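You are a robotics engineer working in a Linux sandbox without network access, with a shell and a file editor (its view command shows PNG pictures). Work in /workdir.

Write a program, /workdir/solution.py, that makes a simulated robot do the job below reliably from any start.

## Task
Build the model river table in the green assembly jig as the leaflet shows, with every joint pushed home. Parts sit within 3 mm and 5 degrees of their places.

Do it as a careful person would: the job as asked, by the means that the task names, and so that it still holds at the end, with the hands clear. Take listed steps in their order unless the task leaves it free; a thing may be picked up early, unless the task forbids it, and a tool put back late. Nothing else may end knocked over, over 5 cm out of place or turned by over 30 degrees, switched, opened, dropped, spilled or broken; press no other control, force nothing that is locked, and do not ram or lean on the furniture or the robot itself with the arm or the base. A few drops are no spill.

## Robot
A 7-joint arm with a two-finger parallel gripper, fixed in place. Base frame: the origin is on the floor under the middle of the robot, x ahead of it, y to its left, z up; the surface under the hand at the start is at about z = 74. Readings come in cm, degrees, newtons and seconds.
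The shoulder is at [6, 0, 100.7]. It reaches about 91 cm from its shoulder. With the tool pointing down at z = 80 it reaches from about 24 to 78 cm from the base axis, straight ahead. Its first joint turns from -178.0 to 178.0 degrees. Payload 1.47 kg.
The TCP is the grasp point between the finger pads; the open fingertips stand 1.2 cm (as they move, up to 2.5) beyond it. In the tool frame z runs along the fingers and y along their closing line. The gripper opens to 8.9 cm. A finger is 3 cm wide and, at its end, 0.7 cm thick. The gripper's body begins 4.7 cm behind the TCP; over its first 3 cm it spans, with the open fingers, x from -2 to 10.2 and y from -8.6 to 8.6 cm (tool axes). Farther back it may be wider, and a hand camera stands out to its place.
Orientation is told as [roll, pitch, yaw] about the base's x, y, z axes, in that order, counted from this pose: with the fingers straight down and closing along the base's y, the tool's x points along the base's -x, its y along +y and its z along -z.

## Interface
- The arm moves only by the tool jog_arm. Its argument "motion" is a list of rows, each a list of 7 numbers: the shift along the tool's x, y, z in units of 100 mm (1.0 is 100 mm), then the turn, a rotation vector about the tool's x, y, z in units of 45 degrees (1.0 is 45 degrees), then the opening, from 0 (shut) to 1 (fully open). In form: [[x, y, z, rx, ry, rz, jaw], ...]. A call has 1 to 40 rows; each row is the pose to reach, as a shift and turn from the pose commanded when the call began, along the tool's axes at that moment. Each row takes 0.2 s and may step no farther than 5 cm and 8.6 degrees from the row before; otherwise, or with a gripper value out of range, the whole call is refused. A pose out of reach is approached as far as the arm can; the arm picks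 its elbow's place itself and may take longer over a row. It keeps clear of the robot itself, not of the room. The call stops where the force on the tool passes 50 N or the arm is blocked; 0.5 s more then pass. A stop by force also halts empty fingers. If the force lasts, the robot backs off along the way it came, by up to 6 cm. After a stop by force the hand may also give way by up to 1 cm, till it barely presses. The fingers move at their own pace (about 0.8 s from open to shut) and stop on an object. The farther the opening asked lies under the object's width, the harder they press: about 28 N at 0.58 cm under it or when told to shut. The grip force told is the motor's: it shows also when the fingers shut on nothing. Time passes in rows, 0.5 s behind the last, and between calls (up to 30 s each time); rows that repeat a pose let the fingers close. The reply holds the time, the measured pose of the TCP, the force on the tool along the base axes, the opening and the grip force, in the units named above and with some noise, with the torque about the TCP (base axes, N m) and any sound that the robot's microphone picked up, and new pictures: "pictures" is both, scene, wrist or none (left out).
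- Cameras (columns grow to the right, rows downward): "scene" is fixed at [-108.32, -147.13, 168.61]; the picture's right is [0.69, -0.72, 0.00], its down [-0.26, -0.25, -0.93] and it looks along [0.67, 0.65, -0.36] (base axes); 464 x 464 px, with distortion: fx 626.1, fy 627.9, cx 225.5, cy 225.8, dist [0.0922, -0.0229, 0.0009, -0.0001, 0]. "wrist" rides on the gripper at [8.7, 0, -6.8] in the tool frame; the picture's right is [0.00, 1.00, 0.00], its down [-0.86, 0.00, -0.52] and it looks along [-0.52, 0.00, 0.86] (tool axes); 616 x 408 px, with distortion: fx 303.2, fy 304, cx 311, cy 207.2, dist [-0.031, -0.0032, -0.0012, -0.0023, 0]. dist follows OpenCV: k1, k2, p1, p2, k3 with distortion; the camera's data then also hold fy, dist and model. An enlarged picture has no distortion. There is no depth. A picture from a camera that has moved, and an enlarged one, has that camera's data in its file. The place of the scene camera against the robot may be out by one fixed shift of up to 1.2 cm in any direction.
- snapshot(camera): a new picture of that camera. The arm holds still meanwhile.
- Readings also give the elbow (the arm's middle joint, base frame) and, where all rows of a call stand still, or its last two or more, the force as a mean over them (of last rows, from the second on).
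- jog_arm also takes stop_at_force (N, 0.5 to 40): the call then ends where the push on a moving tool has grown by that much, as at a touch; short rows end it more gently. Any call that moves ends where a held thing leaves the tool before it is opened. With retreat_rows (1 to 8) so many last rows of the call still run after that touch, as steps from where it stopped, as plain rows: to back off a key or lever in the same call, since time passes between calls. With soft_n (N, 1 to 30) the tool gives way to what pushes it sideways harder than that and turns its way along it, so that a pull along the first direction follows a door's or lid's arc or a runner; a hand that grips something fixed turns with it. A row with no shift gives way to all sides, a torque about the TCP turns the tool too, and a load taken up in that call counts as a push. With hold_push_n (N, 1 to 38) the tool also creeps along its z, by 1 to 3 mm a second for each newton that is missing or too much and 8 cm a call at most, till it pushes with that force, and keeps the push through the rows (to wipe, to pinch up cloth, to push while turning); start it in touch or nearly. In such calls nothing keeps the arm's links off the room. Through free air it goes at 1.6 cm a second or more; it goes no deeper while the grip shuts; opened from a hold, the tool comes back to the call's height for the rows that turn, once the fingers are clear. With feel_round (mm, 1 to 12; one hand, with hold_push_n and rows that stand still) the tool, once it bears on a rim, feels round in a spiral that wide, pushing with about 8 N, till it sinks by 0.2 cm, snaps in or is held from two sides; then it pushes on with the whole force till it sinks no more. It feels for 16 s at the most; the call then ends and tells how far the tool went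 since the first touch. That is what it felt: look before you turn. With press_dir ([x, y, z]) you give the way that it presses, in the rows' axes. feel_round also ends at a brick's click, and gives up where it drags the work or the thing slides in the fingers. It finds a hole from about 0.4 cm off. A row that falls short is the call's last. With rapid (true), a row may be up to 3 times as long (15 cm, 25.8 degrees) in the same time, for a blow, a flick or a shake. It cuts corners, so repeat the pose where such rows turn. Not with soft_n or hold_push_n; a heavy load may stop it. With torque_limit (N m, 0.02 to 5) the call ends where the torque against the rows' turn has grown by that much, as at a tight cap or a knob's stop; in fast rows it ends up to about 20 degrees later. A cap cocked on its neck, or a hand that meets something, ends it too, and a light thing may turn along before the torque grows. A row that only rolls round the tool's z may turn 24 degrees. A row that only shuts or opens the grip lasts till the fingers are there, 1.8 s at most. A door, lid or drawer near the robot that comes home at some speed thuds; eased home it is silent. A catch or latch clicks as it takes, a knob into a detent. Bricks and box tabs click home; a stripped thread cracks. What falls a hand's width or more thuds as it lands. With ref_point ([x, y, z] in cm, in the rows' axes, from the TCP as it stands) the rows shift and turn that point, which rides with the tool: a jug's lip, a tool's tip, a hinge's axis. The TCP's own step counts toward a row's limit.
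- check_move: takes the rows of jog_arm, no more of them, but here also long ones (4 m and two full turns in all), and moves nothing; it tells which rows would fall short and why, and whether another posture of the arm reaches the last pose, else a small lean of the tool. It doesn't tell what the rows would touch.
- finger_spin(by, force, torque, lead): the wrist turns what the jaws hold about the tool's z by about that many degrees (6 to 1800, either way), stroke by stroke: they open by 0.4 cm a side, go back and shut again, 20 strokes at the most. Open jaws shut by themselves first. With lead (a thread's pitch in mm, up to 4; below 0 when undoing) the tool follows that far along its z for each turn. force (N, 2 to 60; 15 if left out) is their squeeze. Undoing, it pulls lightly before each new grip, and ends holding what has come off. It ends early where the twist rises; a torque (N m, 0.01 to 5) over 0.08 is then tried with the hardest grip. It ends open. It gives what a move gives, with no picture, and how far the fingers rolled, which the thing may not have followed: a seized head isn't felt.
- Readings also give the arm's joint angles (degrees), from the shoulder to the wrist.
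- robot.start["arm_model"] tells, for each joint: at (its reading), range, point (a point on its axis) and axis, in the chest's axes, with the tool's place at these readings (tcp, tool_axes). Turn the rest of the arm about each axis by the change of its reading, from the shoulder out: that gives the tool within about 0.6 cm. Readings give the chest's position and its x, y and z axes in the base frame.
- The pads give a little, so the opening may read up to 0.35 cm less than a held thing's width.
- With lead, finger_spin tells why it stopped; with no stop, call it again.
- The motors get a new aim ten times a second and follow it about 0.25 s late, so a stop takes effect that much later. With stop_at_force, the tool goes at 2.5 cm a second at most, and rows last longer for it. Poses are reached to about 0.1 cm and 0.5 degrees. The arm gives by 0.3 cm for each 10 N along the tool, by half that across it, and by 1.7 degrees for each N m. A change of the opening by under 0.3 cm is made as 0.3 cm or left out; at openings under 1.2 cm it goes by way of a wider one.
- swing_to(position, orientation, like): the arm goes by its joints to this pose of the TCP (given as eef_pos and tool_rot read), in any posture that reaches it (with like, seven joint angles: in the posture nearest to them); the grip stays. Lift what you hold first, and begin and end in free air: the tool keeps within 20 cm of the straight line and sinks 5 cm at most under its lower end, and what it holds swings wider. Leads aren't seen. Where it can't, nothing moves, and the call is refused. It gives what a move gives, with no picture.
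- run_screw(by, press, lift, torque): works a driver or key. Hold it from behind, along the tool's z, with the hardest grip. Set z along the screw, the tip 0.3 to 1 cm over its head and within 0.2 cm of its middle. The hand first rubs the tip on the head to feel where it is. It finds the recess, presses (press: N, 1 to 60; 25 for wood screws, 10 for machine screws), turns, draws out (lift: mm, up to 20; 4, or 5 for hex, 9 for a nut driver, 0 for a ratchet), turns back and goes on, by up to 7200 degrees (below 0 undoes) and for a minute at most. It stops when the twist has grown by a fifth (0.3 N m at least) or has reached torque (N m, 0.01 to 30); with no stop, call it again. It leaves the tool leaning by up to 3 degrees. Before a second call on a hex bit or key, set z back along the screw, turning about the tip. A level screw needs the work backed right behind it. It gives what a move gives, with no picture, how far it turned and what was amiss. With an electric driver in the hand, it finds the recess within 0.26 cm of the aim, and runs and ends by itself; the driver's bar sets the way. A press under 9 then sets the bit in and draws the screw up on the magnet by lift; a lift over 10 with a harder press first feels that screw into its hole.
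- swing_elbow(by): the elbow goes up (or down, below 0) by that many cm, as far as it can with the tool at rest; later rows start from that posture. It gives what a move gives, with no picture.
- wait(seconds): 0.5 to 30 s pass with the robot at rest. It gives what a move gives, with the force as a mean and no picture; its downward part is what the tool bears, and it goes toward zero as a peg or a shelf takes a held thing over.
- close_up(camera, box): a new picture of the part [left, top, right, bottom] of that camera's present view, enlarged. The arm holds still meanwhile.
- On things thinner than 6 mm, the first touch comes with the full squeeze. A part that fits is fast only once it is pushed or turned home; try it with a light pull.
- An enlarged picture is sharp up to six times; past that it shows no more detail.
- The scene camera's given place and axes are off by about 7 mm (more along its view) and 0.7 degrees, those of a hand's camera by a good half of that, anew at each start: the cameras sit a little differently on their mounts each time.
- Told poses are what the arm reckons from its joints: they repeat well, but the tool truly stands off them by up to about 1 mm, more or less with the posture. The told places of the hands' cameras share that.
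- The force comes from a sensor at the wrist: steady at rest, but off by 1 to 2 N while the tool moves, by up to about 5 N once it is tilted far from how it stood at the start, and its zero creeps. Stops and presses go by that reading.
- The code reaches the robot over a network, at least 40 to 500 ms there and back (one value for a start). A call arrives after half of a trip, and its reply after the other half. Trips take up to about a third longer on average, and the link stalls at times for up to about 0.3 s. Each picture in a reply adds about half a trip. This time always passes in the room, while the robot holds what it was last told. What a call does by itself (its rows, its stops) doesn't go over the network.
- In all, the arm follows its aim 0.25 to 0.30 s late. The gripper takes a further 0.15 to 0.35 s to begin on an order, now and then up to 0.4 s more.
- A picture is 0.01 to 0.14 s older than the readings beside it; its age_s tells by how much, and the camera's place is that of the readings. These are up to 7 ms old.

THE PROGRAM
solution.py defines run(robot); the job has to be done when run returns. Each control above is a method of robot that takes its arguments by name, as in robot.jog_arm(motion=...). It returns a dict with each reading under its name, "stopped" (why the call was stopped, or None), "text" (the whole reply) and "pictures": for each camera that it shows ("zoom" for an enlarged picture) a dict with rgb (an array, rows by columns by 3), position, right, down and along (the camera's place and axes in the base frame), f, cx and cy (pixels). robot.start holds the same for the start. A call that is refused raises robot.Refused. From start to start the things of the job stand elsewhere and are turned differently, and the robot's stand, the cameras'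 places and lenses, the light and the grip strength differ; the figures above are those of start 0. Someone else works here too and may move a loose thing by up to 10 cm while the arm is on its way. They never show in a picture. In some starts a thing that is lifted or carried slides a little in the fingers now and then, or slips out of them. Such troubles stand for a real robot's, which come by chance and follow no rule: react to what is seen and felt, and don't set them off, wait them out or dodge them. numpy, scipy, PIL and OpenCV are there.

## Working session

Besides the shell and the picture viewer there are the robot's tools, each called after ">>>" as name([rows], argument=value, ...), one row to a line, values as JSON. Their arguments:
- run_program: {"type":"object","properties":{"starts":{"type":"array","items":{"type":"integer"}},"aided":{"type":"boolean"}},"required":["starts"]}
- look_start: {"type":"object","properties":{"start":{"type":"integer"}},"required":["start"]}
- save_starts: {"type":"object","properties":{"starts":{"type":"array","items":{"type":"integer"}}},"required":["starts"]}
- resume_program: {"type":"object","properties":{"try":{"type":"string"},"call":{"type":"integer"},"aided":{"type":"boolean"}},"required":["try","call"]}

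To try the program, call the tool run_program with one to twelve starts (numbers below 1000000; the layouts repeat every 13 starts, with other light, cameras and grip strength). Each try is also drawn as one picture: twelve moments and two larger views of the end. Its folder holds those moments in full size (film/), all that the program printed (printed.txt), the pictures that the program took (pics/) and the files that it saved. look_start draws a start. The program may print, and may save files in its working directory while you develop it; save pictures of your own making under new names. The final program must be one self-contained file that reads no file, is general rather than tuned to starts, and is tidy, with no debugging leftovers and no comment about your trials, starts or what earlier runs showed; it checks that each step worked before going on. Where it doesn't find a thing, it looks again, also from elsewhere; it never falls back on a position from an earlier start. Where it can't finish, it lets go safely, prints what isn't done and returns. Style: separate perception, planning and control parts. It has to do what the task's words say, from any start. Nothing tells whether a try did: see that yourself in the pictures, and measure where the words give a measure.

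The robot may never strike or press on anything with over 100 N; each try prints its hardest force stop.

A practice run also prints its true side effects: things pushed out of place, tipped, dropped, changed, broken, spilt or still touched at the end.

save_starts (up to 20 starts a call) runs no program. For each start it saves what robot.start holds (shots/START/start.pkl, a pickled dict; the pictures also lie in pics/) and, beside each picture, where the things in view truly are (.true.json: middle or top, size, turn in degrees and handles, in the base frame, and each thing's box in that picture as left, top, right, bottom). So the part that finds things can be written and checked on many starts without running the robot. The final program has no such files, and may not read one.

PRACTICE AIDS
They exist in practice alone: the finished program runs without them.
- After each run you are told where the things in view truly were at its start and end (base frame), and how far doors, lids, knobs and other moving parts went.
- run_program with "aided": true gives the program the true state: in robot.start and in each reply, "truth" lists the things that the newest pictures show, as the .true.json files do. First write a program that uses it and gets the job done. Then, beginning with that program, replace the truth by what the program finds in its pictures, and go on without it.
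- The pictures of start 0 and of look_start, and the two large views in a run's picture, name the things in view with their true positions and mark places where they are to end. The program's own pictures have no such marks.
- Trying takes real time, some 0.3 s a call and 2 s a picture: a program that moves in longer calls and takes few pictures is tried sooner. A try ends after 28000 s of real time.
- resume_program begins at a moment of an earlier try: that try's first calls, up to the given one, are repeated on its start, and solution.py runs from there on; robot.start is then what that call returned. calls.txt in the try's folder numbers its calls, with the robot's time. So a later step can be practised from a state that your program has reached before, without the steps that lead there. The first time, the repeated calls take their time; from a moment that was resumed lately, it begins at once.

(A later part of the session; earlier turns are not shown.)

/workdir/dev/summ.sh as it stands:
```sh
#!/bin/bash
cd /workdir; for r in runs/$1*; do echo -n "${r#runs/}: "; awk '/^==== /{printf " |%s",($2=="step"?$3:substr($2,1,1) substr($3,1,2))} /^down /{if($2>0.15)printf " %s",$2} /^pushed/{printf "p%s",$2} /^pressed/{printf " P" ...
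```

>>> run_program(starts=[50,51,52,53,54,55,56,57,58,59,60,61])

```text
start 50: the program ran to its end; ended at 7859 s after 3978 calls; force stops 0; side effects: none; picture: runs/040_start50/film.png
truly, at the start (base frame, cm): table foot middle [36.2, -40.1, 75.3], turned 88.0 degrees; table leg middle [57.3, -19.8, 80.5], turned -90.0 degrees; tusk wedge middle [57.3, -30.1, 77.4], turned -90.0 degrees; top bearer middle [42.6, -23.8, 75.6], turned 124.0 degrees; walnut top half middle [48.3, 25.2, 74.8], turned 0.0 degrees; table foot middle [28.5, -23.2, 75.3], turned 173.0 degrees; table leg middle [57.3, -24.8, 80.5], turned -90.0 degrees; tusk wedge middle [57.3, -34.5, 77.4], turned -90.0 degrees; top bearer middle [49.4, -45.1, 75.6], turned -135.0 degrees; walnut top half middle [48.3, 43.2, 74.8], turned 0.0 degrees; foot rail middle [36.3, 3.0, 75.0], turned -67.0 degrees; slotted stretcher middle [27.1, 13.6, 75.1], turned 96.0 degrees; resin river middle [48.3, 34.7, 74.8], turned 0.0 degrees; leaflet middle [76.7, 3.2, 87.3], turned -90.0 degrees; slotted block middle [57.3, -27.3, 75.0], turned -90.0 degrees
truly, at the end (base frame, cm): table foot middle [50.8, 12.7, 76.2], turned -90.0 degrees; table leg middle [50.9, 12.7, 81.9], turned -90.0 degrees; tusk wedge middle [50.8, -7.5, 81.8], turned 90.0 degrees; top bearer middle [50.9, -6.3, 87.6], turned -90.0 degrees; walnut top half middle [55.1, 3.2, 88.4], turned -90.0 degrees; table foot middle [50.8, -6.3, 76.2], turned 90.0 degrees; table leg middle [50.9, -6.3, 81.9], turned 90.0 degrees; top bearer middle [50.8, 12.7, 87.6], turned -90.0 degrees; walnut top half middle [46.6, 3.2, 88.4], turned 90.0 degrees; foot rail middle [50.9, 3.2, 76.4], turned 90.0 degrees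; slotted stretcher middle [50.8, 3.2, 81.6], turned -90.0 degrees; resin river middle [50.9, 3.0, 88.4], turned 90.0 degrees
truly, parts that move: brown mailer left inner wall turns from 90 (shut) to 0 (open) degrees: 0 at the start, 0 to 0 on the way, 0 at the end
Setback: the fingers missed the foot.
RESULT plan {6: 0.6, 4: 0.3468587597128865}
RESULT DROPPED leg at [57.76 -8.51 85.35]
Setback: the leg slipped out of the fingers.
Setback: row 1 steps farther than a row can; nothing moved.
Setback: the wedge does not go into its joint.
Setback: the stretcher is not in its seat.
Setback: the stretcher is nowhere to be seen.
Setback: the stretcher is nowhere to be seen.
Setback: the stretcher is nowhere to be seen.
Setback: the bearer is nowhere to be seen.
Setback: the bearer is nowhere to be seen.
Not done: fitting a stretcher, fitting a wedge, fitting a wedge, fitting a bearer, fitting a bearer, fitting a walnut half, fitting a walnut half, fitting a river
cpu 1716 MB 456

start 51: the program ran to its end; ended at 2205 s after 1390 calls; force stops 0; side effects: none; picture: runs/040_start51/film.png
truly, at the start (base frame, cm): table foot middle [43.4, -23.2, 75.3], turned 94.0 degrees; table leg middle [59.4, -17.3, 80.5], turned -93.0 degrees; tusk wedge middle [58.8, -27.6, 77.4], turned -93.0 degrees; top bearer middle [35.2, -33.9, 75.6], turned 162.0 degrees; walnut top half middle [46.7, 23.1, 74.8], turned 9.0 degrees; table foot middle [71.3, -39.0, 75.3], turned -22.0 degrees; table leg middle [59.1, -22.3, 80.5], turned -93.0 degrees; tusk wedge middle [58.6, -32.0, 77.4], turned -93.0 degrees; top bearer middle [51.0, -43.2, 75.6], turned 24.0 degrees; walnut top half middle [41.6, 43.6, 74.8], turned -3.0 degrees; foot rail middle [40.6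, 3.2, 75.0], turned -95.0 degrees; slotted stretcher middle [30.9, 0.4, 75.1], turned 72.0 degrees; resin river middle [47.3, 33.6, 74.8], turned 3.0 degrees
truly, at the end (base frame, cm): table foot middle [50.8, -6.3, 76.2], turned -90.0 degrees; table leg middle [50.8, 12.7, 81.9], turned -90.0 degrees; tusk wedge middle [50.9, 13.9, 82.2], turned 90.0 degrees; top bearer middle [50.9, -6.3, 87.6], turned -90.0 degrees; walnut top half middle [55.1, 3.2, 88.4], turned -90.0 degrees; table foot middle [50.8, 12.7, 76.2], turned 90.0 degrees; table leg middle [50.8, -6.3, 81.9], turned -90.0 degrees; top bearer middle [50.8, 12.7, 87.6], turned 90.0 degrees; walnut top half middle [46.5, 3.2, 88.4], turned 90.0 degrees; foot rail middle [50.8, 3.2, 76.4], turned 90.0 degrees; slotted stretcher middle [50.9, 3.2, 81.6], turned -90.0 degrees; resin river middle [50.8, 3.0, 88.4], turned 90.0 degrees
truly, parts that move: brown mailer left outer wall turns from 90 (shut) to 0 (open) degrees: -0 at the start, -0 to -0 on the way, -0 at the end
RESULT plan {6: 0.3, 8: 0.11906640124533428}
RESULT DROPPED wedge at [ 57.35 -23.71  93.81]
Setback: the wedge slipped out of the fingers.
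RESULT DROPPED bearer at [ 35.23 -33.93  82.54]
Setback: the bearer slipped out of the fingers.
The table is built, and every part was seen in its seat.
cpu 273 MB 474

start 52: the program ran to its end; ended at 4195 s after 2634 calls; force stops 0; side effects: none; picture: runs/040_start52/film.png
truly, at the start (base frame, cm): table foot middle [35.2, -17.3, 75.3], turned 93.0 degrees; table leg middle [56.9, -20.1, 80.5], turned -76.0 degrees; tusk wedge middle [59.3, -30.1, 77.4], turned -76.0 degrees; top bearer middle [41.6, -30.7, 75.6], turned -89.0 degrees; walnut top half middle [47.2, 23.0, 74.8], turned 1.0 degrees; table foot middle [42.7, -24.8, 75.3], turned -90.0 degrees; table leg middle [58.1, -24.9, 80.5], turned -76.0 degrees; tusk wedge middle [60.4, -34.3, 77.4], turned -76.0 degrees; top bearer middle [34.9, -43.1, 75.6], turned -18.0 degrees; walnut top half middle [58.8, 43.8, 74.8], turned 1.0 degrees; foot rail middle [40.1, -0.2, 75.0], turned -87.0 degrees; slotted stretcher middle [34.3, 2.1, 75.1], turned -90.0 degrees; resin river middle [45.3, 33.2, 74.8], turned 2.0 degrees; slotted block middle [58.6, -27.3, 75.0], turned -76.0 degrees
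truly, at the end (base frame, cm): table foot middle [50.9, -6.3, 76.2], turned -90.0 degrees; table leg middle [50.9, 12.7, 81.9], turned 90.0 degrees; tusk wedge middle [50.9, -7.4, 82.2], turned 90.0 degrees; top bearer middle [50.9, -6.3, 87.6], turned 90.0 degrees; walnut top half middle [55.1, 3.2, 88.4], turned -90.0 degrees; table foot middle [50.8, 12.7, 76.2], turned 90.0 degrees; table leg middle [50.9, -6.3, 81.9], turned 90.0 degrees; tusk wedge middle [50.9, 13.9, 81.8], turned -90.0 degrees; top bearer middle [50.9, 12.7, 87.6], turned 90.0 degrees; walnut top half middle [46.6, 3.2, 88.4], turned 90.0 degrees; foot rail middle [50.9, 3.2, 76.4], turned 90.0 degrees; slotted stretcher middle [50.9, 3.3, 81.6], turned -90.0 degrees; resin river middle [50.8, 3.1, 88.4], turned 90.0 degrees
RESULT plan {7: 0.2, 5: 0.35470672844421325}
RESULT DROPPED stretcher at [35.9   2.45 91.91]
Setback: the stretcher slipped out of the fingers.
Setback: the wedge does not go into its joint.
Setback: the wedge does not go into its joint.
Setback: the wedge has shifted in the fingers.
Setback: the stretcher is not in its seat.
Setback: a move was stopped on the way.
Setback: the wedge is not where it was.
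RESULT DROPPED wedge at [ 60.29 -34.26  93.4 ]
Setback: the wedge slipped out of the fingers.
Setback: the walnut half does not go into its joint.
The table is built, and every part was seen in its seat.
cpu 446 MB 504

start 53: the program ran to its end; ended at 2508 s after 1674 calls; force stops 0; side effects: none; picture: runs/040_start53/film.png
truly, at the start (base frame, cm): table foot middle [36.6, -21.2, 75.3], turned 90.0 degrees; table leg middle [60.1, -23.5, 80.5], turned -109.0 degrees; tusk wedge middle [56.8, -33.3, 77.4], turned -109.0 degrees; top bearer middle [46.5, -25.2, 75.6], turned -7.0 degrees; walnut top half middle [48.9, 20.1, 74.8], turned -2.0 degrees; table foot middle [33.4, -34.2, 75.3], turned 25.0 degrees; table leg middle [58.5, -28.2, 80.5], turned -109.0 degrees; tusk wedge middle [55.4, -37.4, 77.4], turned -109.0 degrees; top bearer middle [36.0, -50.2, 75.6], turned 85.0 degrees; walnut top half middle [48.7, 39.6, 74.8], turned -2.0 degrees; foot rail middle [39.4, 0.9, 75.0], turned -81.0 degrees; slotted stretcher middle [30.1, 1.0, 75.1], turned -100.0 degrees; resin river middle [49.7, 30.3, 74.8], turned 1.0 degrees; leaflet middle [78.6, 6.6, 87.3], turned -90.0 degrees
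truly, at the end (base frame, cm): table foot middle [50.9, -11.3, 76.2], turned -90.0 degrees; table leg middle [50.8, 7.7, 81.9], turned -90.0 degrees; tusk wedge middle [49.0, -4.9, 75.2], turned -1.0 degrees; top bearer middle [46.5, -25.2, 75.6], turned -7.0 degrees; walnut top half middle [48.9, 20.1, 74.8], turned -2.0 degrees; table foot middle [50.8, 7.7, 76.2], turned 90.0 degrees; table leg middle [50.9, -11.3, 81.9], turned -90.0 degrees; tusk wedge middle [31.2, -15.5, 74.6], turned 86.0 degrees; top bearer middle [36.0, -50.2, 75.6], turned 85.0 degrees; walnut top half middle [48.7, 39.6, 74.8], turned -2.0 degrees; foot rail middle [50.8, -1.8, 76.4], turned -90.0 degrees; slotted stretcher middle [50.8, -1.8, 81.6], turned -90.0 degrees; resin river middle [49.7, 30.3, 74.8], turned 1.0 degrees
RESULT plan {7: 0.45, 5: 0.28462004712448796}
RESULT DROPPED stretcher at [30.09  1.09 84.08]
Setback: the stretcher slipped out of the fingers.
Setback: the wedge has shifted in the fingers.
Setback: the stretcher is not in its seat.
Setback: the wedge is not where it was.
Setback: the wedge does not go into its joint.
Setback: the wedge is not where it was.
Setback: the wedge is not held well.
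Setback: the wedge is not where it was.
Not done: fitting a wedge, fitting a wedge, fitting a bearer, fitting a bearer, fitting a walnut half, fitting a walnut half, fitting a river
cpu 308 MB 377

start 54: the program ran to its end; ended at 2796 s after 1878 calls; force stops 0; side effects: none; picture: runs/040_start54/film.png
truly, at the start (base frame, cm): table foot middle [62.1, 23.6, 75.3], turned -55.0 degrees; table leg middle [67.2, 17.9, 80.5], turned -46.0 degrees; tusk wedge middle [74.3, 10.5, 77.4], turned -46.0 degrees; top bearer middle [71.6, 1.2, 75.6], turned -139.0 degrees; walnut top half middle [29.6, 47.8, 74.8], turned 49.0 degrees; table foot middle [56.2, 13.5, 75.3], turned -117.0 degrees; table leg middle [70.7, 14.3, 80.5], turned -46.0 degrees; tusk wedge middle [77.4, 7.4, 77.4], turned -46.0 degrees; top bearer middle [60.7, -2.1, 75.6], turned 20.0 degrees; walnut top half middle [19.2, 67.7, 74.8], turned 51.0 degrees; foot rail middle [40.2, 30.8, 75.0], turned 130.0 degrees; slotted stretcher middle [34.5, 21.5, 75.1], turned -43.0 degrees; resin river middle [26.2, 60.4, 74.8], turned 45.0 degrees; slotted block middle [72.4, 12.5, 75.0], turned -46.0 degrees
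truly, at the end (base frame, cm): table foot middle [41.1, 44.9, 76.2], turned -45.0 degrees; table leg middle [41.1, 44.9, 81.9], turned 135.0 degrees; tusk wedge middle [40.3, 45.8, 82.2], turned 135.0 degrees; top bearer middle [41.1, 44.9, 87.6], turned -44.0 degrees; walnut top half middle [50.8, 41.3, 88.4], turned -45.0 degrees; table foot middle [54.6, 31.5, 76.2], turned -45.0 degrees; table leg middle [54.6, 31.5, 81.9], turned 135.0 degrees; tusk wedge middle [55.4, 30.7, 82.2], turned 135.0 degrees; top bearer middle [54.6, 31.5, 87.6], turned 136.0 degrees; walnut top half middle [44.9, 35.2, 88.4], turned 135.0 degrees; foot rail middle [47.8, 38.2, 76.4], turned 135.0 degrees; slotted stretcher middle [47.8, 38.2, 81.6], turned -45.0 degrees; resin river middle [47.9, 38.2, 88.4], turned -45.0 degrees
RESULT plan {7: 0.3, 2: 0.43698864170751867}
RESULT DROPPED foot rail at [42.36 32.77 81.26]
Setback: the foot rail slipped out of the fingers.
Setback: the wedge slipped out of the fingers.
Setback: the wedge slipped out of the fingers.
RESULT DROPPED wedge at [38.54 22.51 89.83]
Setback: the wedge slipped out of the fingers.
Setback: the fingers missed the walnut half.
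The table is built, and every part was seen in its seat.
cpu 353 MB 453

start 55: the program ran to its end; ended at 2418 s after 1400 calls; force stops 0; side effects: none; picture: runs/040_start55/film.png
truly, at the start (base frame, cm): table foot middle [59.3, 19.5, 75.3], turned -41.0 degrees; table leg middle [67.5, 18.6, 80.5], turned -42.0 degrees; tusk wedge middle [75.2, 11.7, 77.4], turned -42.0 degrees; top bearer middle [70.7, -1.4, 75.6], turned 32.0 degrees; walnut top half middle [33.5, 41.2, 74.8], turned -135.0 degrees; table foot middle [31.4, 17.8, 75.3], turned 83.0 degrees; table leg middle [71.2, 15.2, 80.5], turned -42.0 degrees; tusk wedge middle [78.5, 8.8, 77.4], turned -42.0 degrees; top bearer middle [85.3, 1.2, 75.6], turned 125.0 degrees; walnut top half middle [19.0, 60.7, 74.8], turned 46.0 degrees; foot rail middle [43.6, 20.0, 75.0], turned 135.0 degrees; slotted stretcher middle [47.0, 4.0, 75.1], turned 146.0 degrees; resin river middle [27.0, 52.4, 74.8], turned 49.0 degrees
truly, at the end (base frame, cm): table foot middle [41.1, 37.9, 76.2], turned 135.0 degrees; table leg middle [41.1, 37.9, 81.9], turned 135.0 degrees; tusk wedge middle [40.3, 38.7, 82.3], turned 135.0 degrees; top bearer middle [54.5, 24.4, 87.6], turned 135.0 degrees; walnut top half middle [50.8, 34.1, 88.4], turned -45.0 degrees; table foot middle [54.5, 24.4, 76.2], turned 135.0 degrees; table leg middle [54.6, 24.4, 81.9], turned 135.0 degrees; tusk wedge middle [55.4, 23.6, 82.2], turned 135.0 degrees; top bearer middle [41.1, 37.9, 87.6], turned -45.0 degrees; walnut top half middle [44.8, 28.1, 88.4], turned 135.0 degrees; foot rail middle [47.8, 31.1, 76.4], turned 135.0 degrees; slotted stretcher middle [47.8, 31.1, 81.6], turned 135.0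 degrees; resin river middle [47.8, 31.0, 88.4], turned -45.0 degrees
Setback: the walnut half slipped out of the fingers.
RESULT plan {6: 0.2, 9: 0.5867244786877123}
RESULT DROPPED wedge at [73.3  12.47 93.67]
Setback: the wedge slipped out of the fingers.
RESULT DROPPED bearer at [64.44 28.27 95.29]
Setback: the bearer slipped out of the fingers.
The table is built, and every part was seen in its seat.
cpu 304 MB 463

start 56: the program ran to its end; ended at 2516 s after 1726 calls; force stops 0; side effects: none; picture: runs/040_start56/film.png
truly, at the start (base frame, cm): table foot middle [56.3, 17.3, 75.3], turned -58.0 degrees; table leg middle [66.7, 26.0, 80.5], turned -43.0 degrees; tusk wedge middle [74.2, 19.0, 77.4], turned -43.0 degrees; top bearer middle [60.3, 40.5, 75.6], turned -126.0 degrees; walnut top half middle [30.3, 55.2, 74.8], turned 46.0 degrees; table foot middle [62.9, 10.7, 75.3], turned -17.0 degrees; table leg middle [70.3, 22.6, 80.5], turned -43.0 degrees; tusk wedge middle [77.4, 16.0, 77.4], turned -43.0 degrees; top bearer middle [82.7, 4.8, 75.6], turned -174.0 degrees; walnut top half middle [27.2, 81.4, 74.8], turned -128.0 degrees; foot rail middle [35.4, 28.0, 75.0], turned -47.0 degrees; slotted stretcher middle [31.9, 25.3, 75.1], turned -44.0 degrees; resin river middle [21.7, 60.3, 74.8], turned 43.0 degrees
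truly, at the end (base frame, cm): table foot middle [54.6, 31.5, 76.2], turned -45.0 degrees; table leg middle [41.1, 45.0, 81.9], turned 135.0 degrees; tusk wedge middle [55.4, 30.7, 82.1], turned -45.0 degrees; top bearer middle [54.5, 31.5, 87.6], turned -45.0 degrees; walnut top half middle [50.9, 41.3, 88.4], turned -45.0 degrees; table foot middle [41.1, 45.0, 76.2], turned 135.0 degrees; table leg middle [54.6, 31.5, 81.9], turned 135.0 degrees; tusk wedge middle [40.4, 45.8, 82.2], turned -45.0 degrees; top bearer middle [41.1, 45.0, 87.6], turned -45.0 degrees; walnut top half middle [44.8, 35.3, 88.4], turned 135.0 degrees; foot rail middle [47.9, 38.2, 76.4], turned -45.0 degrees; slotted stretcher middle [47.9, 38.2, 81.6], turned -45.0 degrees; resin river middle [47.8, 38.3, 88.4], turned -45.0 degrees
RESULT plan {6: 0.6, 3: 0.5579950135376734}
RESULT DROPPED leg at [62.63 28.44 85.82]
Setback: the leg slipped out of the fingers.
RESULT DROPPED wedge at [63.15 25.81 93.86]
Setback: the wedge slipped out of the fingers.
Setback: the river slipped out of the fingers.
The table is built, and every part was seen in its seat.
cpu 309 MB 436

start 57: the program ran to its end; ended at 1071 s after 751 calls; force stops 0; side effects: none; picture: runs/040_start57/film.png
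truly, at the start (base frame, cm): table foot middle [53.7, 10.9, 75.3], turned -124.0 degrees; table leg middle [69.2, 27.2, 80.5], turned -46.0 degrees; tusk wedge middle [76.4, 19.8, 77.4], turned -46.0 degrees; top bearer middle [60.6, 14.1, 75.6], turned 44.0 degrees; walnut top half middle [29.1, 44.6, 74.8], turned 47.0 degrees; table foot middle [84.8, 34.9, 75.3], turned -123.0 degrees; table leg middle [72.7, 23.6, 80.5], turned -46.0 degrees; tusk wedge middle [79.4, 16.7, 77.4], turned -46.0 degrees; top bearer middle [62.9, -0.4, 75.6], turned -119.0 degrees; walnut top half middle [20.7, 70.8, 74.8], turned -141.0 degrees; foot rail middle [42.9, 28.6, 75.0], turned -42.0 degrees; slotted stretcher middle [34.5, 23.0, 75.1], turned 147.0 degrees; resin river middle [30.2, 63.7, 74.8], turned 43.0 degrees
truly, at the end (base frame, cm): table foot middle [54.5, 31.5, 76.2], turned -45.0 degrees; table leg middle [41.0, 45.0, 81.9], turned 135.0 degrees; tusk wedge middle [76.4, 19.8, 77.4], turned -46.0 degrees; top bearer middle [60.5, 14.1, 75.6], turned 42.0 degrees; walnut top half middle [29.1, 44.6, 74.8], turned 47.0 degrees; table foot middle [41.0, 44.9, 76.2], turned -45.0 degrees; table leg middle [66.3, 8.0, 76.7], turned 130.0 degrees; tusk wedge middle [79.4, 16.7, 77.4], turned -46.0 degrees; top bearer middle [62.9, -0.4, 75.6], turned -119.0 degrees; walnut top half middle [20.7, 70.8, 74.8], turned -141.0 degrees; foot rail middle [47.8, 38.2, 76.4], turned 135.0 degrees; slotted stretcher middle [34.5, 23.0, 75.1], turned 147.0 degrees; resin river middle [30.2, 63.7, 74.8], turned 43.0 degrees
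RESULT plan {7: 0.1, 3: 0.3859871252112654}
RESULT DROPPED leg at [65.51 14.52 85.95]
Setback: the leg slipped out of the fingers.
Setback: the leg can't be brought to where it can be taken.
Setback: the leg can't be brought to where it can be taken.
Setback: the leg can't be brought to where it can be taken.
Setback: the leg can't be brought to where it can be taken.
Setback: the leg can't be brought to where it can be taken.
Not done: fitting a leg, fitting a stretcher, fitting a wedge, fitting a wedge, fitting a bearer, fitting a bearer, fitting a walnut half, fitting a walnut half, fitting a river
cpu 200 MB 317

start 58: the program ran to its end; ended at 2827 s after 1618 calls; force stops 0; side effects: none; picture: runs/040_start58/film.png
truly, at the start (base frame, cm): table foot middle [44.8, 23.1, 75.3], turned -61.0 degrees; table leg middle [62.3, 29.4, 80.5], turned -36.0 degrees; tusk wedge middle [70.7, 23.4, 77.4], turned -36.0 degrees; top bearer middle [49.2, 5.6, 75.6], turned -35.0 degrees; walnut top half middle [18.2, 48.5, 74.8], turned 43.0 degrees; table foot middle [52.5, 21.7, 75.3], turned -41.0 degrees; table leg middle [66.4, 26.5, 80.5], turned -36.0 degrees; tusk wedge middle [74.2, 20.9, 77.4], turned -36.0 degrees; top bearer middle [56.9, 0.5, 75.6], turned 125.0 degrees; walnut top half middle [5.5, 66.6, 74.8], turned 43.0 degrees; foot rail middle [30.2, 32.6, 75.0], turned -38.0 degrees; slotted stretcher middle [29.4, 22.3, 75.1], turned 143.0 degrees; resin river middle [10.2, 58.1, 74.8], turned 45.0 degrees; leaflet middle [53.0, 66.9, 87.3], turned -40.0 degrees; slotted block middle [68.4, 25.1, 75.0], turned -36.0 degrees
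truly, at the end (base frame, cm): table foot middle [43.9, 35.0, 76.2], turned -45.0 degrees; table leg middle [30.4, 48.5, 81.9], turned -45.0 degrees; tusk wedge middle [29.6, 49.3, 81.9], turned -45.0 degrees; top bearer middle [43.8, 34.9, 87.6], turned 135.0 degrees; walnut top half middle [40.1, 44.7, 88.4], turned -45.0 degrees; table foot middle [30.4, 48.5, 76.2], turned 135.0 degrees; table leg middle [43.8, 35.0, 81.9], turned 135.0 degrees; tusk wedge middle [44.7, 34.2, 82.3], turned 135.0 degrees; top bearer middle [30.4, 48.4, 87.6], turned -45.0 degrees; walnut top half middle [34.2, 38.6, 88.4], turned 135.0 degrees; foot rail middle [37.2, 41.7, 76.4], turned 135.0 degrees; slotted stretcher middle [37.1, 41.8, 81.6], turned -45.0 degrees; resin river middle [37.2, 41.7, 88.4], turned 135.0 degrees
RESULT plan {6: 0.2, 11: 0.07111181470145495}
Setback: the leg has shifted in the fingers.
RESULT DROPPED wedge at [69.52 24.34 93.65]
Setback: the wedge slipped out of the fingers.
RESULT DROPPED walnut half at [ 5.54 66.63 79.6 ]
Setback: the walnut half slipped out of the fingers.
Setback: the river slipped out of the fingers.
The table is built, and every part was seen in its seat.
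cpu 348 MB 481

start 59: the program ran to its end; ended at 2812 s after 1481 calls; force stops 0; side effects: none; picture: runs/040_start59/film.png
truly, at the start (base frame, cm): table foot middle [47.2, -27.0, 75.3], turned -14.0 degrees; table leg middle [59.9, -28.5, 80.5], turned -90.0 degrees; tusk wedge middle [59.9, -38.8, 77.4], turned -90.0 degrees; top bearer middle [47.3, -53.8, 75.6], turned 86.0 degrees; walnut top half middle [46.9, 13.1, 74.8], turned 176.0 degrees; table foot middle [43.7, -38.8, 75.3], turned 94.0 degrees; table leg middle [59.9, -33.5, 80.5], turned -90.0 degrees; tusk wedge middle [59.9, -43.2, 77.4], turned -90.0 degrees; top bearer middle [42.2, -45.9, 75.6], turned -80.0 degrees; walnut top half middle [49.0, 33.6, 74.8], turned 5.0 degrees; foot rail middle [39.7, -9.0, 75.0], turned -89.0 degrees; slotted stretcher middle [30.3, -16.6, 75.1], turned 95.0 degrees; resin river middle [45.7, 23.1, 74.8], turned -6.0 degrees; leaflet middle [77.8, 2.9, 87.3], turned -90.0 degrees
truly, at the end (base frame, cm): table foot middle [50.8, -16.3, 76.2], turned 90.0 degrees; table leg middle [50.8, 2.7, 81.9], turned 90.0 degrees; tusk wedge middle [50.8, -17.5, 81.9], turned 90.0 degrees; top bearer middle [50.8, 2.7, 87.6], turned -90.0 degrees; walnut top half middle [55.0, -6.8, 88.4], turned -90.0 degrees; table foot middle [50.8, 2.7, 76.2], turned -90.0 degrees; table leg middle [50.8, -16.3, 81.9], turned 90.0 degrees; tusk wedge middle [50.8, 3.9, 82.2], turned -90.0 degrees; top bearer middle [50.8, -16.3, 87.6], turned 90.0 degrees; walnut top half middle [46.5, -6.9, 88.4], turned 90.0 degrees; foot rail middle [50.8, -6.8, 76.4], turned -90.0 degrees; slotted stretcher middle [50.8, -6.8, 81.6], turned 90.0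 degrees; resin river middle [50.8, -6.9, 88.4], turned -90.0 degrees
RESULT plan {7: 0.45, 11: 0.1490048969858891}
RESULT DROPPED wedge at [ 64.12 -23.97  95.95]
Setback: the wedge slipped out of the fingers.
RESULT DROPPED walnut half at [49.07 33.46 85.17]
Setback: the walnut half slipped out of the fingers.
The table is built, and every part was seen in its seat.
cpu 297 MB 512

start 60: the program ran to its end; ended at 1909 s after 1334 calls; force stops 0; side effects: none; picture: runs/040_start60/film.png
truly, at the start (base frame, cm): table foot middle [68.3, 11.7, 75.3], turned -31.0 degrees; table leg middle [57.1, 39.5, 80.5], turned -47.0 degrees; tusk wedge middle [64.2, 32.0, 77.4], turned -47.0 degrees; top bearer middle [41.0, 13.2, 75.6], turned -47.0 degrees; walnut top half middle [13.0, 61.8, 74.8], turned 45.0 degrees; table foot middle [44.9, 33.4, 75.3], turned -15.0 degrees; table leg middle [60.5, 35.9, 80.5], turned -47.0 degrees; tusk wedge middle [67.2, 28.8, 77.4], turned -47.0 degrees; top bearer middle [57.6, 14.7, 75.6], turned 151.0 degrees; walnut top half middle [-1.0, 74.8, 74.8], turned 51.0 degrees; foot rail middle [24.1, 34.5, 75.0], turned 139.0 degrees; slotted stretcher middle [21.0, 29.3, 75.1], turned -44.0 degrees; resin river middle [7.4, 68.5, 74.8], turned 47.0 degrees; slotted block middle [62.3, 34.0, 75.0], turned -47.0 degrees
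truly, at the end (base frame, cm): table foot middle [23.4, 55.5, 76.2], turned 135.0 degrees; table leg middle [23.4, 55.5, 81.9], turned -45.0 degrees; top bearer middle [36.9, 42.1, 87.6], turned 135.0 degrees; walnut top half middle [33.2, 51.8, 88.4], turned -45.0 degrees; table foot middle [36.9, 42.1, 76.2], turned 135.0 degrees; table leg middle [36.9, 42.1, 81.9], turned -45.0 degrees; tusk wedge middle [22.6, 56.4, 82.1], turned -45.0 degrees; top bearer middle [23.5, 55.5, 87.6], turned -45.0 degrees; walnut top half middle [27.2, 45.7, 88.4], turned 135.0 degrees; foot rail middle [30.1, 48.8, 76.4], turned -45.0 degrees; slotted stretcher middle [30.2, 48.8, 81.6], turned 135.0 degrees; resin river middle [30.1, 48.8, 88.4], turned -45.0 degrees
RESULT plan {6: 0.6, 9: 0.48158793040183434}
RESULT DROPPED wedge at [48.55 39.01 94.3 ]
Setback: the wedge slipped out of the fingers.
RESULT DROPPED bearer at [50.97 32.16 96.61]
Setback: the bearer slipped out of the fingers.
The table is built, and every part was seen in its seat.
cpu 244 MB 476

start 61: the program ran to its end; ended at 2466 s after 1593 calls; force stops 0; side effects: none; picture: runs/040_start61/film.png
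truly, at the start (base frame, cm): table foot middle [48.3, -16.4, 75.3], turned 81.0 degrees; table leg middle [59.6, -23.2, 80.5], turned -90.0 degrees; tusk wedge middle [59.7, -33.5, 77.4], turned -90.0 degrees; top bearer middle [41.1, -23.5, 75.6], turned -96.0 degrees; walnut top half middle [48.3, 25.2, 74.8], turned 0.0 degrees; table foot middle [63.3, 1.5, 75.3], turned 35.0 degrees; table leg middle [59.7, -28.2, 80.5], turned -90.0 degrees; tusk wedge middle [59.7, -37.9, 77.4], turned -90.0 degrees; top bearer middle [32.4, -40.7, 75.6], turned 151.0 degrees; walnut top half middle [50.0, 46.9, 74.8], turned 0.0 degrees; foot rail middle [40.8, 6.8, 75.0], turned -97.0 degrees; slotted stretcher middle [33.5, 3.7, 75.1], turned -97.0 degrees; resin river middle [50.7, 34.2, 74.8], turned 5.0 degrees; slotted block middle [59.7, -30.7, 75.0], turned -90.0 degrees; leaflet middle [81.6, 4.3, 87.3], turned -92.0 degrees
truly, at the end (base frame, cm): table foot middle [50.8, -6.3, 76.2], turned 90.0 degrees; table leg middle [50.9, 12.7, 81.9], turned 90.0 degrees; tusk wedge middle [50.9, 13.9, 82.2], turned 90.0 degrees; top bearer middle [50.8, -6.3, 87.6], turned -90.0 degrees; walnut top half middle [55.1, 3.3, 88.4], turned -90.0 degrees; table foot middle [50.8, 12.7, 76.2], turned 90.0 degrees; table leg middle [50.8, -6.3, 81.9], turned 90.0 degrees; tusk wedge middle [50.9, -7.5, 82.2], turned 90.0 degrees; top bearer middle [50.9, 12.7, 87.6], turned -89.0 degrees; walnut top half middle [46.5, 3.2, 88.4], turned 90.0 degrees; foot rail middle [50.8, 3.2, 76.4], turned 90.0 degrees; slotted stretcher middle [50.9, 3.2, 81.6], turned 90.0 degrees; resin river middle [50.8, 3.2, 88.4], turned 90.0 degrees
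RESULT plan {6: 0.1, 10: 0.24944099318415508}
RESULT DROPPED wedge at [ 59.66 -33.41  87.87]
Setback: the wedge slipped out of the fingers.
Setback: the wedge is not held well.
RESULT DROPPED walnut half at [48.28 25.17 90.35]
Setback: the walnut half slipped out of the fingers.
The table is built, and every part was seen in its seat.
cpu 321 MB 491
```

```bash
cd /workdir; dev/summ.sh 040
```

```text
040_start50:  |0 SB |0 |1 |2 |4 SB |rle |4 1.19 1.17 1.17 1.11 1.24 |3 1.19 |5 P |6 SB |6 T P P P |7 F F F F F F F F F F F F F F SB |7 F T P P |8 |9 P |10 |11 |12 SB SB SB SB SB SB
040_start51:  |0 |rfo |1 |2 |4 |3 |5 |6 SB |6 F T P |rwe |7 F F F F T P |8 SB |8 |9 |10 |11 |12 BUILT
040_start52:  |0 |1 |2 |4 |3 |5 SB |rst |rst |5 |6 F F F F F F F F F F F F F F F SB |6 F F F F F F F F F F F F F F F SB |6 F SB SB SB |rst |rst |5 |6 SB |rwe |6 F T P |7 SB |7 F F F T |8 |9 |10 |11 1.11 1.58 1.58 1.58 1.57 1.59 1.56 1.15 1.61 1.55 SB |11 |12 BUILT
040_start53:  |0 |1 |2 |4 |3 |5 SB |rst |rst |5 |6 F F SB SB |rst |rst |5 |6 SB |6 F F F F F F F F F F F F F F F SB |6 SB |rwe SB |rwe |rwe |6 SB
040_start54:  |0 |1 |2 SB |rfo |rfo |2 |4 |3 |5 |6 SB |rwe |rwe |6 SB |6 F F T P |rwe |7 SB |rwe |7 F T P |8 |9 |10 SB |rwa |10 |11 |12 BUILT
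040_start55:  |rwa SB |0 |1 |2 0.17p0.17 |4 |3 |5 |6 SB |6 T P |rwe |rwe |7 F T P |8 |9 SB |9 |10 |11 |12 BUILT
040_start56:  |rbe |0 |1 |2 1.27 |4 |3 SB |3 1.24 1.21 |5 |6 SB |rwe |rwe |6 F F F T P P |7 F F T P |8 |rbe |9 0.2 |10 |rwa |11 |12 SB |12 BUILT
040_start57:  |0 |rle |rle |rfo |1 |2 |4 |3 SB |rle none |rle none |rle none |rle none |rle none |rle none |rle none |rle SB |rle SB |rle SB |rle SB |rle SB
040_start58:  |0 |1 |2 1.12p-0.05 |4 SB |rle |4 |3 |5 |6 SB |6 F F T P |rwe |7 F F T P |8 |9 |10 1.85 |11 SB |11 |12 SB |12 BUILT
040_start59:  |0 |1 |2 |4 |3 |5 |6 F T P |7 SB |rwe none |rwe none |rwe none |rwe |rwe |7 F F F F T P |8 |9 |10 |11 SB |11 |12 BUILT
040_start60:  |0 |1 |2 |4 |3 |5 |6 SB |6 F F F F T P P |7 F F T P |8 |9 SB |9 |10 |11 |12 BUILT
040_start61:  |0 |1 |2 |4 |3 |5 |6 SB |6 F F T P |rwe SB |dwe |dwe |dwe |rwe |7 F T P |8 |9 |10 SB |10 |11 |12 BUILT
```

```bash
cd /workdir; cat src/70_hand.py src/80_job.py
```

```text
class Hand:
    """Moves the hand, and the part in it, among the things on the bench."""
    STRETCH = 13                # rows of a long way after which the elbow and the hold are checked
    NUDGES = ((0, 0), (0, 0), (0.1, 0), (-0.1, 0), (0, 0.1), (0, -0.1), (0.17, 0.12), (-0.17, -0.12), (0.17, -0.12), (-0.17, 0.12))
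    # Where a wedge is tried next if it lands on the stretcher: at least this far outward, and this far sideways.
    WEDGE_TRIES = [(outward, sideways) for outward, aside in ((-0.19, 0), (-0.15, 0), (-0.11, 0), (-0.07, 0.05), (-0.03, 0.1), (0.02, 0.05), (0.08, 0.15))
                   for sideways in ((0, aside, -aside) if aside else (0,))]

    def __init__(self, arm, eye, planner):
        self.arm, self.eye, self.planner, self.world = arm, eye, planner, planner.world
        self.held = None        # the part in the fingers,
        self.hold = None        # its pose in the tool's frame,
        self.width = 0.0        # its width between them,
        self.origin = None      # the pose that it was taken from,
        self.clarity = 0.0      # and the best support that pictures of this hold have had

    def move(self, poses, **options):
        """Tells whether the move ran to its end."""
        ended = self.arm.follow(poses, **options)
        self.check_hold(ended)
        return ended

    def line(self, goal, step, **options):
        return self.move(between(self.arm.aim, goal, step), **options)

    def check_hold(self, ended=True):
        if self.held is None:
            return
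        if not ended:
            self.arm.rest(3)
        self.held.pose = self.arm.pose @ self.hold
        if self.arm.gap < 0.5 * self.width:
            thing, self.held = self.held, None
            thing.lost = True
            self.withdraw()
            raise Trouble(f"the {thing.kind.name} slipped out of the fingers")

    def travel(self, goal):
        gap, load = (self.width, load_boxes(self.held.kind, self.hold)) if self.held else (self.arm.opening, None)
        route = self.planner.route(self.arm.aim, goal, gap, self.world.obstacles(self.held), load)
        if route is None:
            raise Trouble("there is no clear way")
        across, down = route
        for first in range(0, len(across), self.STRETCH):
            ended = self.move(across[first:first + self.STRETCH]) and self.arm.raise_elbow(15 if across[first + self.STRETCH:] else 2)
            self.check_hold(ended)
            if not ended:
                raise Trouble("a move was stopped on the way")
        if not self.move(down):
            raise Trouble("a move was stopped on the way down")

    def withdraw(self, distance=4.0):
        """Backs out along the fingers, or else straight up, as far as there is room."""
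        start, obstacles = self.arm.aim, self.world.obstacles(self.held)
        ways = [between(start, goal, 1.0) for goal in (backed(start, distance), shift(z=distance) @ start, backed(start, distance / 2))]
        self.move(max(ways, key=lambda way: min(0.08, *(self.planner.room(pose, self.arm.gap, obstacles) for pose in way))))

    def take(self, thing, grip, opening):
        """Takes a part and lifts it a little."""
        arm, goal, name = self.arm, thing.pose @ grip.tool, thing.kind.name
        arm.set_opening(opening)
        self.travel(backed(goal, 4))
        arrived = self.line(goal, 0.5, stop_at_force=8)
        if arrived and thing.kind is WEDGE and lowest_point(hand_boxes(grip.width).at(goal)) < lowest_point(thing.boxes) + 0.3:
            self.line(shift(z=-0.3) @ goal, 0.1, stop_at_force=3)       # it lies so flat that the fingertips feel for the bench
        fit = refit(thing, [self.eye.look()], self.world.others(thing), IN_PLACE, 0.4)
        log("at grip", name, grip.cost, opening, arrived, twist_of(invert(goal) @ arm.pose), fit.support, fit.weakest, twist_of(invert(thing.pose) @ fit.pose))
        if arrived and fit.support > 0.4:
            arm.set_opening(0)
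            log("shut", arm.gap, grip.width, arm.reading["gripper_force"], arm.reading["contact_force"])
            if -0.45 < arm.gap - grip.width < opening - grip.width - 0.2:
                return self.lift(thing, grip)
            arm.set_opening(opening)
        if fit.support > 0.4:
            thing.misses += 2 * (goal @ shift(z=fingertip(grip.width)),)
        self.withdraw()
        thing.lost = True
        raise Trouble(f"the fingers missed the {name}")

    def lift(self, thing, grip):
        """Lifts a gripped part a little; if it can't be seen there, or has nearly slid out, it is put back."""
        arm, start = self.arm, self.arm.aim
        self.held, self.width, self.origin, self.clarity = thing, arm.gap, thing.pose, 0.0
        self.hold = invert(arm.pose) @ thing.pose @ grip.settling
        unsettled = between(self.hold, invert(arm.pose) @ thing.pose, 5, 4)
        planned = bite(thing.kind, grip.shut, grip.width)
        self.line(shift(z=2.0) @ start, 0.5, stop_at_force=20)
        if self.measure_hold(unsettled) and bite(thing.kind, invert(self.hold), self.width) > min(0.6, 0.6 * planned, planned - 0.35):
            return
        self.line(start, 0.15, stop_at_force=4)
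        self.release()
        thing.lost = True
        thing.misses += (start @ shift(z=fingertip(grip.width)),)
        raise Trouble(f"the {thing.kind.name} is not held well")

    def measure_hold(self, likely=()):
        """Finds how the part sits in the fingers, trying the likely holds too; tells whether the pictures showed it."""
        thing, wide = self.held, self.eye.look()
        self.check_hold()
        thing.pose, others = wide.tool @ self.hold, self.world.others(thing)
        shots = self.eye.photograph([thing], others, wide=wide)
        least = np.clip(0.77 * self.clarity, 0.45, 0.62)
        fit = fit_held(thing, wide.tool, shots, others, least, [wide.tool @ hold for hold in likely])
        keep("hold", thing, self.world, shots, fit)
        log("hold", twist_of(invert(wide.tool) @ fit.pose @ invert(self.hold)), fit.support, fit.weakest)
        if not fit.sound or fit.support < least:
            return False
        thing.pose, self.hold, self.clarity = fit.pose, invert(wide.tool) @ fit.pose, max(self.clarity, fit.support)
        return True

    def lower(self, poses, force, step=0.15):
        """Takes the held part through the poses, till it meets something."""
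        tools = [self.arm.aim] + [pose @ invert(self.hold) for pose in poses]
        return self.move([tool for a, b in zip(tools, tools[1:]) for tool in between(a, b, step, 0.5)], stop_at_force=force)

    def release(self):
        thing, obstacles = self.held, self.world.obstacles(self.held)
        self.held = None
        self.arm.set_opening(self.planner.opening(self.arm.aim, self.width, obstacles, (0.9, 0.6, 0.45)) or self.width + 0.6)
        self.withdraw()
        return thing

    def confirm_hold(self, step, seat):
        if not (self.measure_hold() and self.planner.can_fit(step, seat, invert(self.hold), self.width, self.world.obstacles(self.held), -0.1)):
            raise Trouble(f"the {step.kind.name} has shifted in the fingers")

    def insert(self, step, seat):
        """Takes the held part to its joint, puts it in and lets it go."""
        self.travel(self.world.target(step, seat, step.hover) @ invert(self.hold))
        if not (self.start_wedge if step.kind is WEDGE else self.sink)(step, seat):
            raise Trouble(f"the {step.kind.name} does not go into its joint")
        self.held.step, self.held.seat = step, seat
        if step.spread:
            self.lower([shift(*self.world.outward(step) * step.spread) @ seat], 4, 0.1)
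            self.arm.rest(3)
            log("spread", twist_of(invert(self.world.jig.pose) @ self.arm.pose @ self.hold), self.arm.reading["contact_force"])
            self.held.pose = shift(*self.world.outward(step) * min(step.spread, 0.08)) @ seat
        if self.world.lean and len(self.world.fitted(WALNUT)) == 2:
            self.world.set_lean(0.0)
            self.lower([self.held.seat], 6, 0.1)
        self.release()

    def sink(self, step, seat):
        """Lowers the held part into its joint; where it meets the rim, it tries again a little aside."""
        world = self.world
        for nudge in self.NUDGES:
            self.confirm_hold(step, seat)
            lowest = release_height(step, invert(self.hold), self.width)
            aside = shift(*world.jig.pose[:3, :2] @ nudge)
            way = [aside @ pose for pose in world.way_in(step, seat, lowest - step.overtravel)]
            self.lower(way[:1], 5, 0.5)
            self.arm.rest(2)
            log("hover", nudge, twist_of(invert(way[0]) @ self.arm.pose @ self.hold))
            self.lower(way[1:], 4)
            height = self.height_over(seat) - lowest
            log("down", height, twist_of(invert(way[-1]) @ self.held.pose), self.arm.reading["contact_force"])
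            if height > 0.15 and self.measure_hold():
                height = self.height_over(seat) - lowest
            if 0.15 < height < min(0.9, step.entry - 0.3):
                self.lower([shift(z=-height - step.overtravel) @ self.held.pose], step.push, 0.1)
                height = self.height_over(seat) - lowest
                log("pushed", height, twist_of(invert(way[-1]) @ self.held.pose), self.arm.reading["contact_force"])
            if height < min(0.9, step.entry - 0.3):
                self.held.pose = shift(z=-lowest) @ self.held.pose
                return True
            self.lower([pose for pose in way[::-1] if pose[2, 3] > self.held.pose[2, 3] + 0.2] + [shift(z=0.7) @ way[0]], 15, 0.4)
        return False

    def start_wedge(self, step, seat):
        """Lowers a wedge till its tip is just past the floor of the leg's notch; it is let go there and pressed afterwards.

        The tip feels its way outward over that floor, so that it passes close to the leg's face. Farther
        out or deeper down, the stiff fingers would force the joint open and the wedge would drop too far.
        """
        world, tries = self.world, list(self.WEDGE_TRIES)
        outward, sideways = tries.pop(0)
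        while tries and outward < 0.25:
            self.confirm_hold(step, seat)
            aside = world.outward(step) * outward + world.jig.pose[:3, 1] * sideways
            over = shift(*aside) @ shift(z=step.entry + 0.5) @ world.target(step, seat)
            self.lower([over], 5, 0.5)
            self.trim(over)
            start = self.arm.aim
            log("wedge over", outward, sideways, twist_of(invert(world.jig.pose) @ self.arm.pose @ self.hold), self.arm.reading["contact_force"])
            ended = self.line(shift(z=0.5 - self.height_over(seat)) @ start, 0.15, stop_at_force=3)
            self.check_hold(ended=False)
            log("wedge down", ended, twist_of(invert(world.jig.pose) @ self.arm.pose @ self.hold), self.arm.reading["contact_force"])
            if ended and self.height_over(seat) < 0.7:
                return True
            if self.height_over(seat) > 1.4:
                least, sideways = tries.pop(0)
                outward = max(outward, least)
            else:
                outward += 0.035
            self.line(shift(z=1.0) @ start, 0.4)
        return False

    def trim(self, pose):
        """Brings the held part's lower end exactly to where this pose has it.

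        The arm stops only on a grid of poses; leaning the part a little shifts that grid against its end.
        """
        trials = []
        for direction in (None, 0, 180, 90, 270, 45, 225, 135, 315, 22, 202, 112, 292):
            lean = np.eye(4) if direction is None else turn(*0.5 * turn(z=direction)[:3, 0])
            self.move([pose @ lean @ invert(self.hold)] * 3)
            trials.append((np.linalg.norm(self.held.pose[:2, 3] - pose[:2, 3]), self.arm.pose))
            if trials[-1][0] < 0.025:
                break
        log("trim", np.array([trial[0] for trial in trials]))
        self.move([min(trials, key=lambda trial: trial[0])[1]] * 3)

    def height_over(self, seat):
        return self.held.middle[2] - carry(seat, self.held.kind.shape.centre)[2]

    def set_down(self, pose):
        self.travel(shift(z=2.0) @ pose @ invert(self.hold))
        seen = self.measure_hold()
        if self.lower([shift(z=1.5) @ pose], 5, 0.5):
            self.lower([shift(z=-0.2) @ pose], 4)
        self.held.pose = pose
        self.release().lost = not seen

    def set_down_here(self):
        """Lowers the held part till something bears it, and lets it go."""
        self.lower([shift(z=BENCH - 0.2 - lowest_point(self.held.boxes)) @ self.held.pose], 4, 0.3)
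        self.release()

    def park(self):
        self.travel(self.planner.overhead(self.arm.aim))

    def drag(self, thing, tool, way):
        """Sets the shut fingers on a loose part and draws it over the bench."""
        arm = self.arm
        arm.set_opening(0)
        self.travel(shift(z=1.5) @ tool)
        thing.lost = True
        if not self.line(shift(z=-1.0) @ tool, 0.15, stop_at_force=3):
            log("touch", twist_of(invert(tool) @ arm.pose), arm.reading["contact_force"])
            self.line(way @ arm.aim, 0.5, hold_push_n=4, press_dir=(-arm.aim[2, :3]).tolist())
            log("dragged", twist_of(invert(way @ tool) @ arm.pose), arm.reading["contact_force"])
            arm.aim, thing.pose = arm.pose, way @ thing.pose
        self.line(shift(z=3) @ arm.aim, 0.5)

    def press(self, thing, force):
        """Presses a fitted part home with the shut fingers, where it stands highest."""
        tops, homes = (carry(pose, thing.step.pads) for pose in (thing.pose, thing.seat))
        for pad in np.argsort(homes[:, 2] - tops[:, 2]):
            height, tool = tops[pad, 2] - homes[pad, 2], self.planner.choose_press(thing, tops[pad])
            if height > 0.12 and tool is not None:
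                self.arm.set_opening(0)
                self.travel(shift(z=1.5) @ tool)
                self.line(shift(z=-height - thing.step.overtravel - 0.1) @ tool, 0.1, stop_at_force=force)
                log("pressed", height, self.arm.pose[2, 3] - tool[2, 3], self.arm.reading["contact_force"])
                self.line(shift(z=3) @ tool, 0.5)


# ======================================================================================
# The job
# ======================================================================================

class Job:
    """Works through the leaflet; after a setback it looks again and goes on from what it finds."""
    SETBACKS = 10               # at one step
    MOVES = 8                   # of one part from place to place on the bench

    def __init__(self, robot):
        self.world = World()
        arm = Arm(robot)
        self.planner = Planner(arm.kinematics, self.world)
        self.hand = Hand(arm, Eye(arm), self.planner)
        self.scout = Scout(self.hand)
        self.review_due = False     # all fitted parts have to be looked over before the work goes on

    def build(self):
        """Tells whether the table was finished."""
        setbacks = collections.Counter()
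        while max(setbacks.values(), default=0) < self.SETBACKS:
            try:
                if not self.advance():
                    return True
                checkpoint(self)
            except Exception as error:
                setbacks[len(self.world.open_steps())] += 1
                print(f"Setback: {error}.")
                isinstance(error, Trouble) or log(traceback.format_exc()[-1500:])
                checkpoint(self)
        return False

    def wind_up(self):
        """Sets down whatever is still held, and takes the hand clear of the bench."""
        hand = self.hand
        for action in (self.put_away, hand.set_down_here, hand.park):
            try:
                if hand.held or action == hand.park:
                    action()
            except Exception as error:
                print(f"Setback: {error}.")

    def advance(self):
        """Does the next thing that is due; tells whether there was one."""
        world, steps = self.world, self.world.open_steps()
        lost = [thing for thing in world.things if thing.lost]
        if world.area is None:
            self.scout.survey()
        elif self.hand.held:
            self.put_away()
        elif lost:
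            self.scout.search(lost[0])
        elif steps and (seated := world.find_seated()):
            thing, thing.step, thing.seat = seated
            self.review_due = True
        elif self.review_due and world.fitted():
            self.secure(world.fitted())
            self.review_due = False
        elif not steps:
            return False
        elif thing := self.planner.hemmed_in():
            self.relocate(thing)
        else:
            self.fit(world.next_step())
        return True

    def fit(self, step):
        """Fits a part for the step, or else moves what has to be moved before it can."""
        world, planner = self.world, self.planner
        parts = sorted(world.loose(step.kind), key=lambda thing: planner.kinematics.polar(thing.pose)[0])
        for thing in parts:
            if choice := planner.choose_grip(thing, step):
                log("==== step", self.world.steps.index(step), step.kind.name, "t", self.hand.arm.reading["time_s"])
                self.scout.sight(thing, choice[0])
                if choice := planner.choose_grip(thing, step):
                    grip, opening, seat = choice
                    self.hand.take(thing, grip, opening)
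                    self.review_due = True
                    self.hand.insert(step, seat)
                    self.secure([thing] + (world.fitted(BEARER) if step.kind is WALNUT else []))
                    self.review_due = step.kind in (STRETCHER, WEDGE, RIVER) or (step.kind is BEARER and not world.loose(BEARER))
                    return
        parts = world.blocking(step) or parts
        for thing in parts:
            clasp = planner.choose_clasp(thing)
            firm = clasp and not thing.misses and bite(thing.kind, clasp[0].shut, clasp[0].width) > min(0.7, 0.6 * thing.kind.shape.size.min())
            if not firm and thing.moves < self.MOVES // 2 and (drag := planner.choose_drag(thing)):
                log("==== drag", thing.kind.name, drag[1][:2, 3], drag[0][:3, 2], "t", self.hand.arm.reading["time_s"])
                thing.moves += 1
                return self.hand.drag(thing, *drag)
            if clasp:
                return self.relocate(thing)
        for thing in parts:
            if neighbour := planner.in_the_way(thing):
                return self.relocate(neighbour, away_from=[thing])
        parts[0].lost, parts[0].misses = True, ()
        raise Trouble(f"the hand can't get at the {step.kind.name}")

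    def relocate(self, thing, away_from=()):
        log("==== relocate", thing.kind.name, "t", self.hand.arm.reading["time_s"])
        thing.moves += 1
        self.scout.sight(thing, self.planner.choose_clasp(thing)[0])
        clasp = self.planner.choose_clasp(thing)
        if clasp is None or thing.moves > self.MOVES:
            raise Trouble(f"the {thing.kind.name} can't be brought to where it can be taken")
        log("clasp", clasp[0].cost, clasp[1], (thing.pose @ clasp[0].tool)[:3, 2], clasp[0].tool[:3, 3])
        self.hand.take(thing, *clasp)
        self.put_away(away_from)

    def put_away(self, away_from=()):
        """Sets the held part down where it can be taken for its step."""
        hand = self.hand
        spot = self.planner.choose_spot(hand.held, hand.hold, hand.width, away_from)
        log("spot", None if spot is None else twist_of(spot))
        hand.set_down(hand.origin if spot is None else spot)

    def secure(self, things):
        """Checks that fitted parts are home, presses those that stand proud, and gives up those that are out."""
        for thing, fit in zip(things, self.scout.inspect(things)):
            for effort in (1, 1, 1.5, 2, 2.5):
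                if not (fit.sound and stands_proud(thing)) or (effort > 1 and is_home(thing)):
                    break
                self.hand.press(thing, effort * thing.step.push)
                fit, = self.scout.inspect([thing])
            if is_missing(fit) or not is_home(thing):
                self.world.loosen(thing)
                thing.lost = not fit.sound
                raise Trouble(f"the {thing.kind.name} is not in its seat")
```

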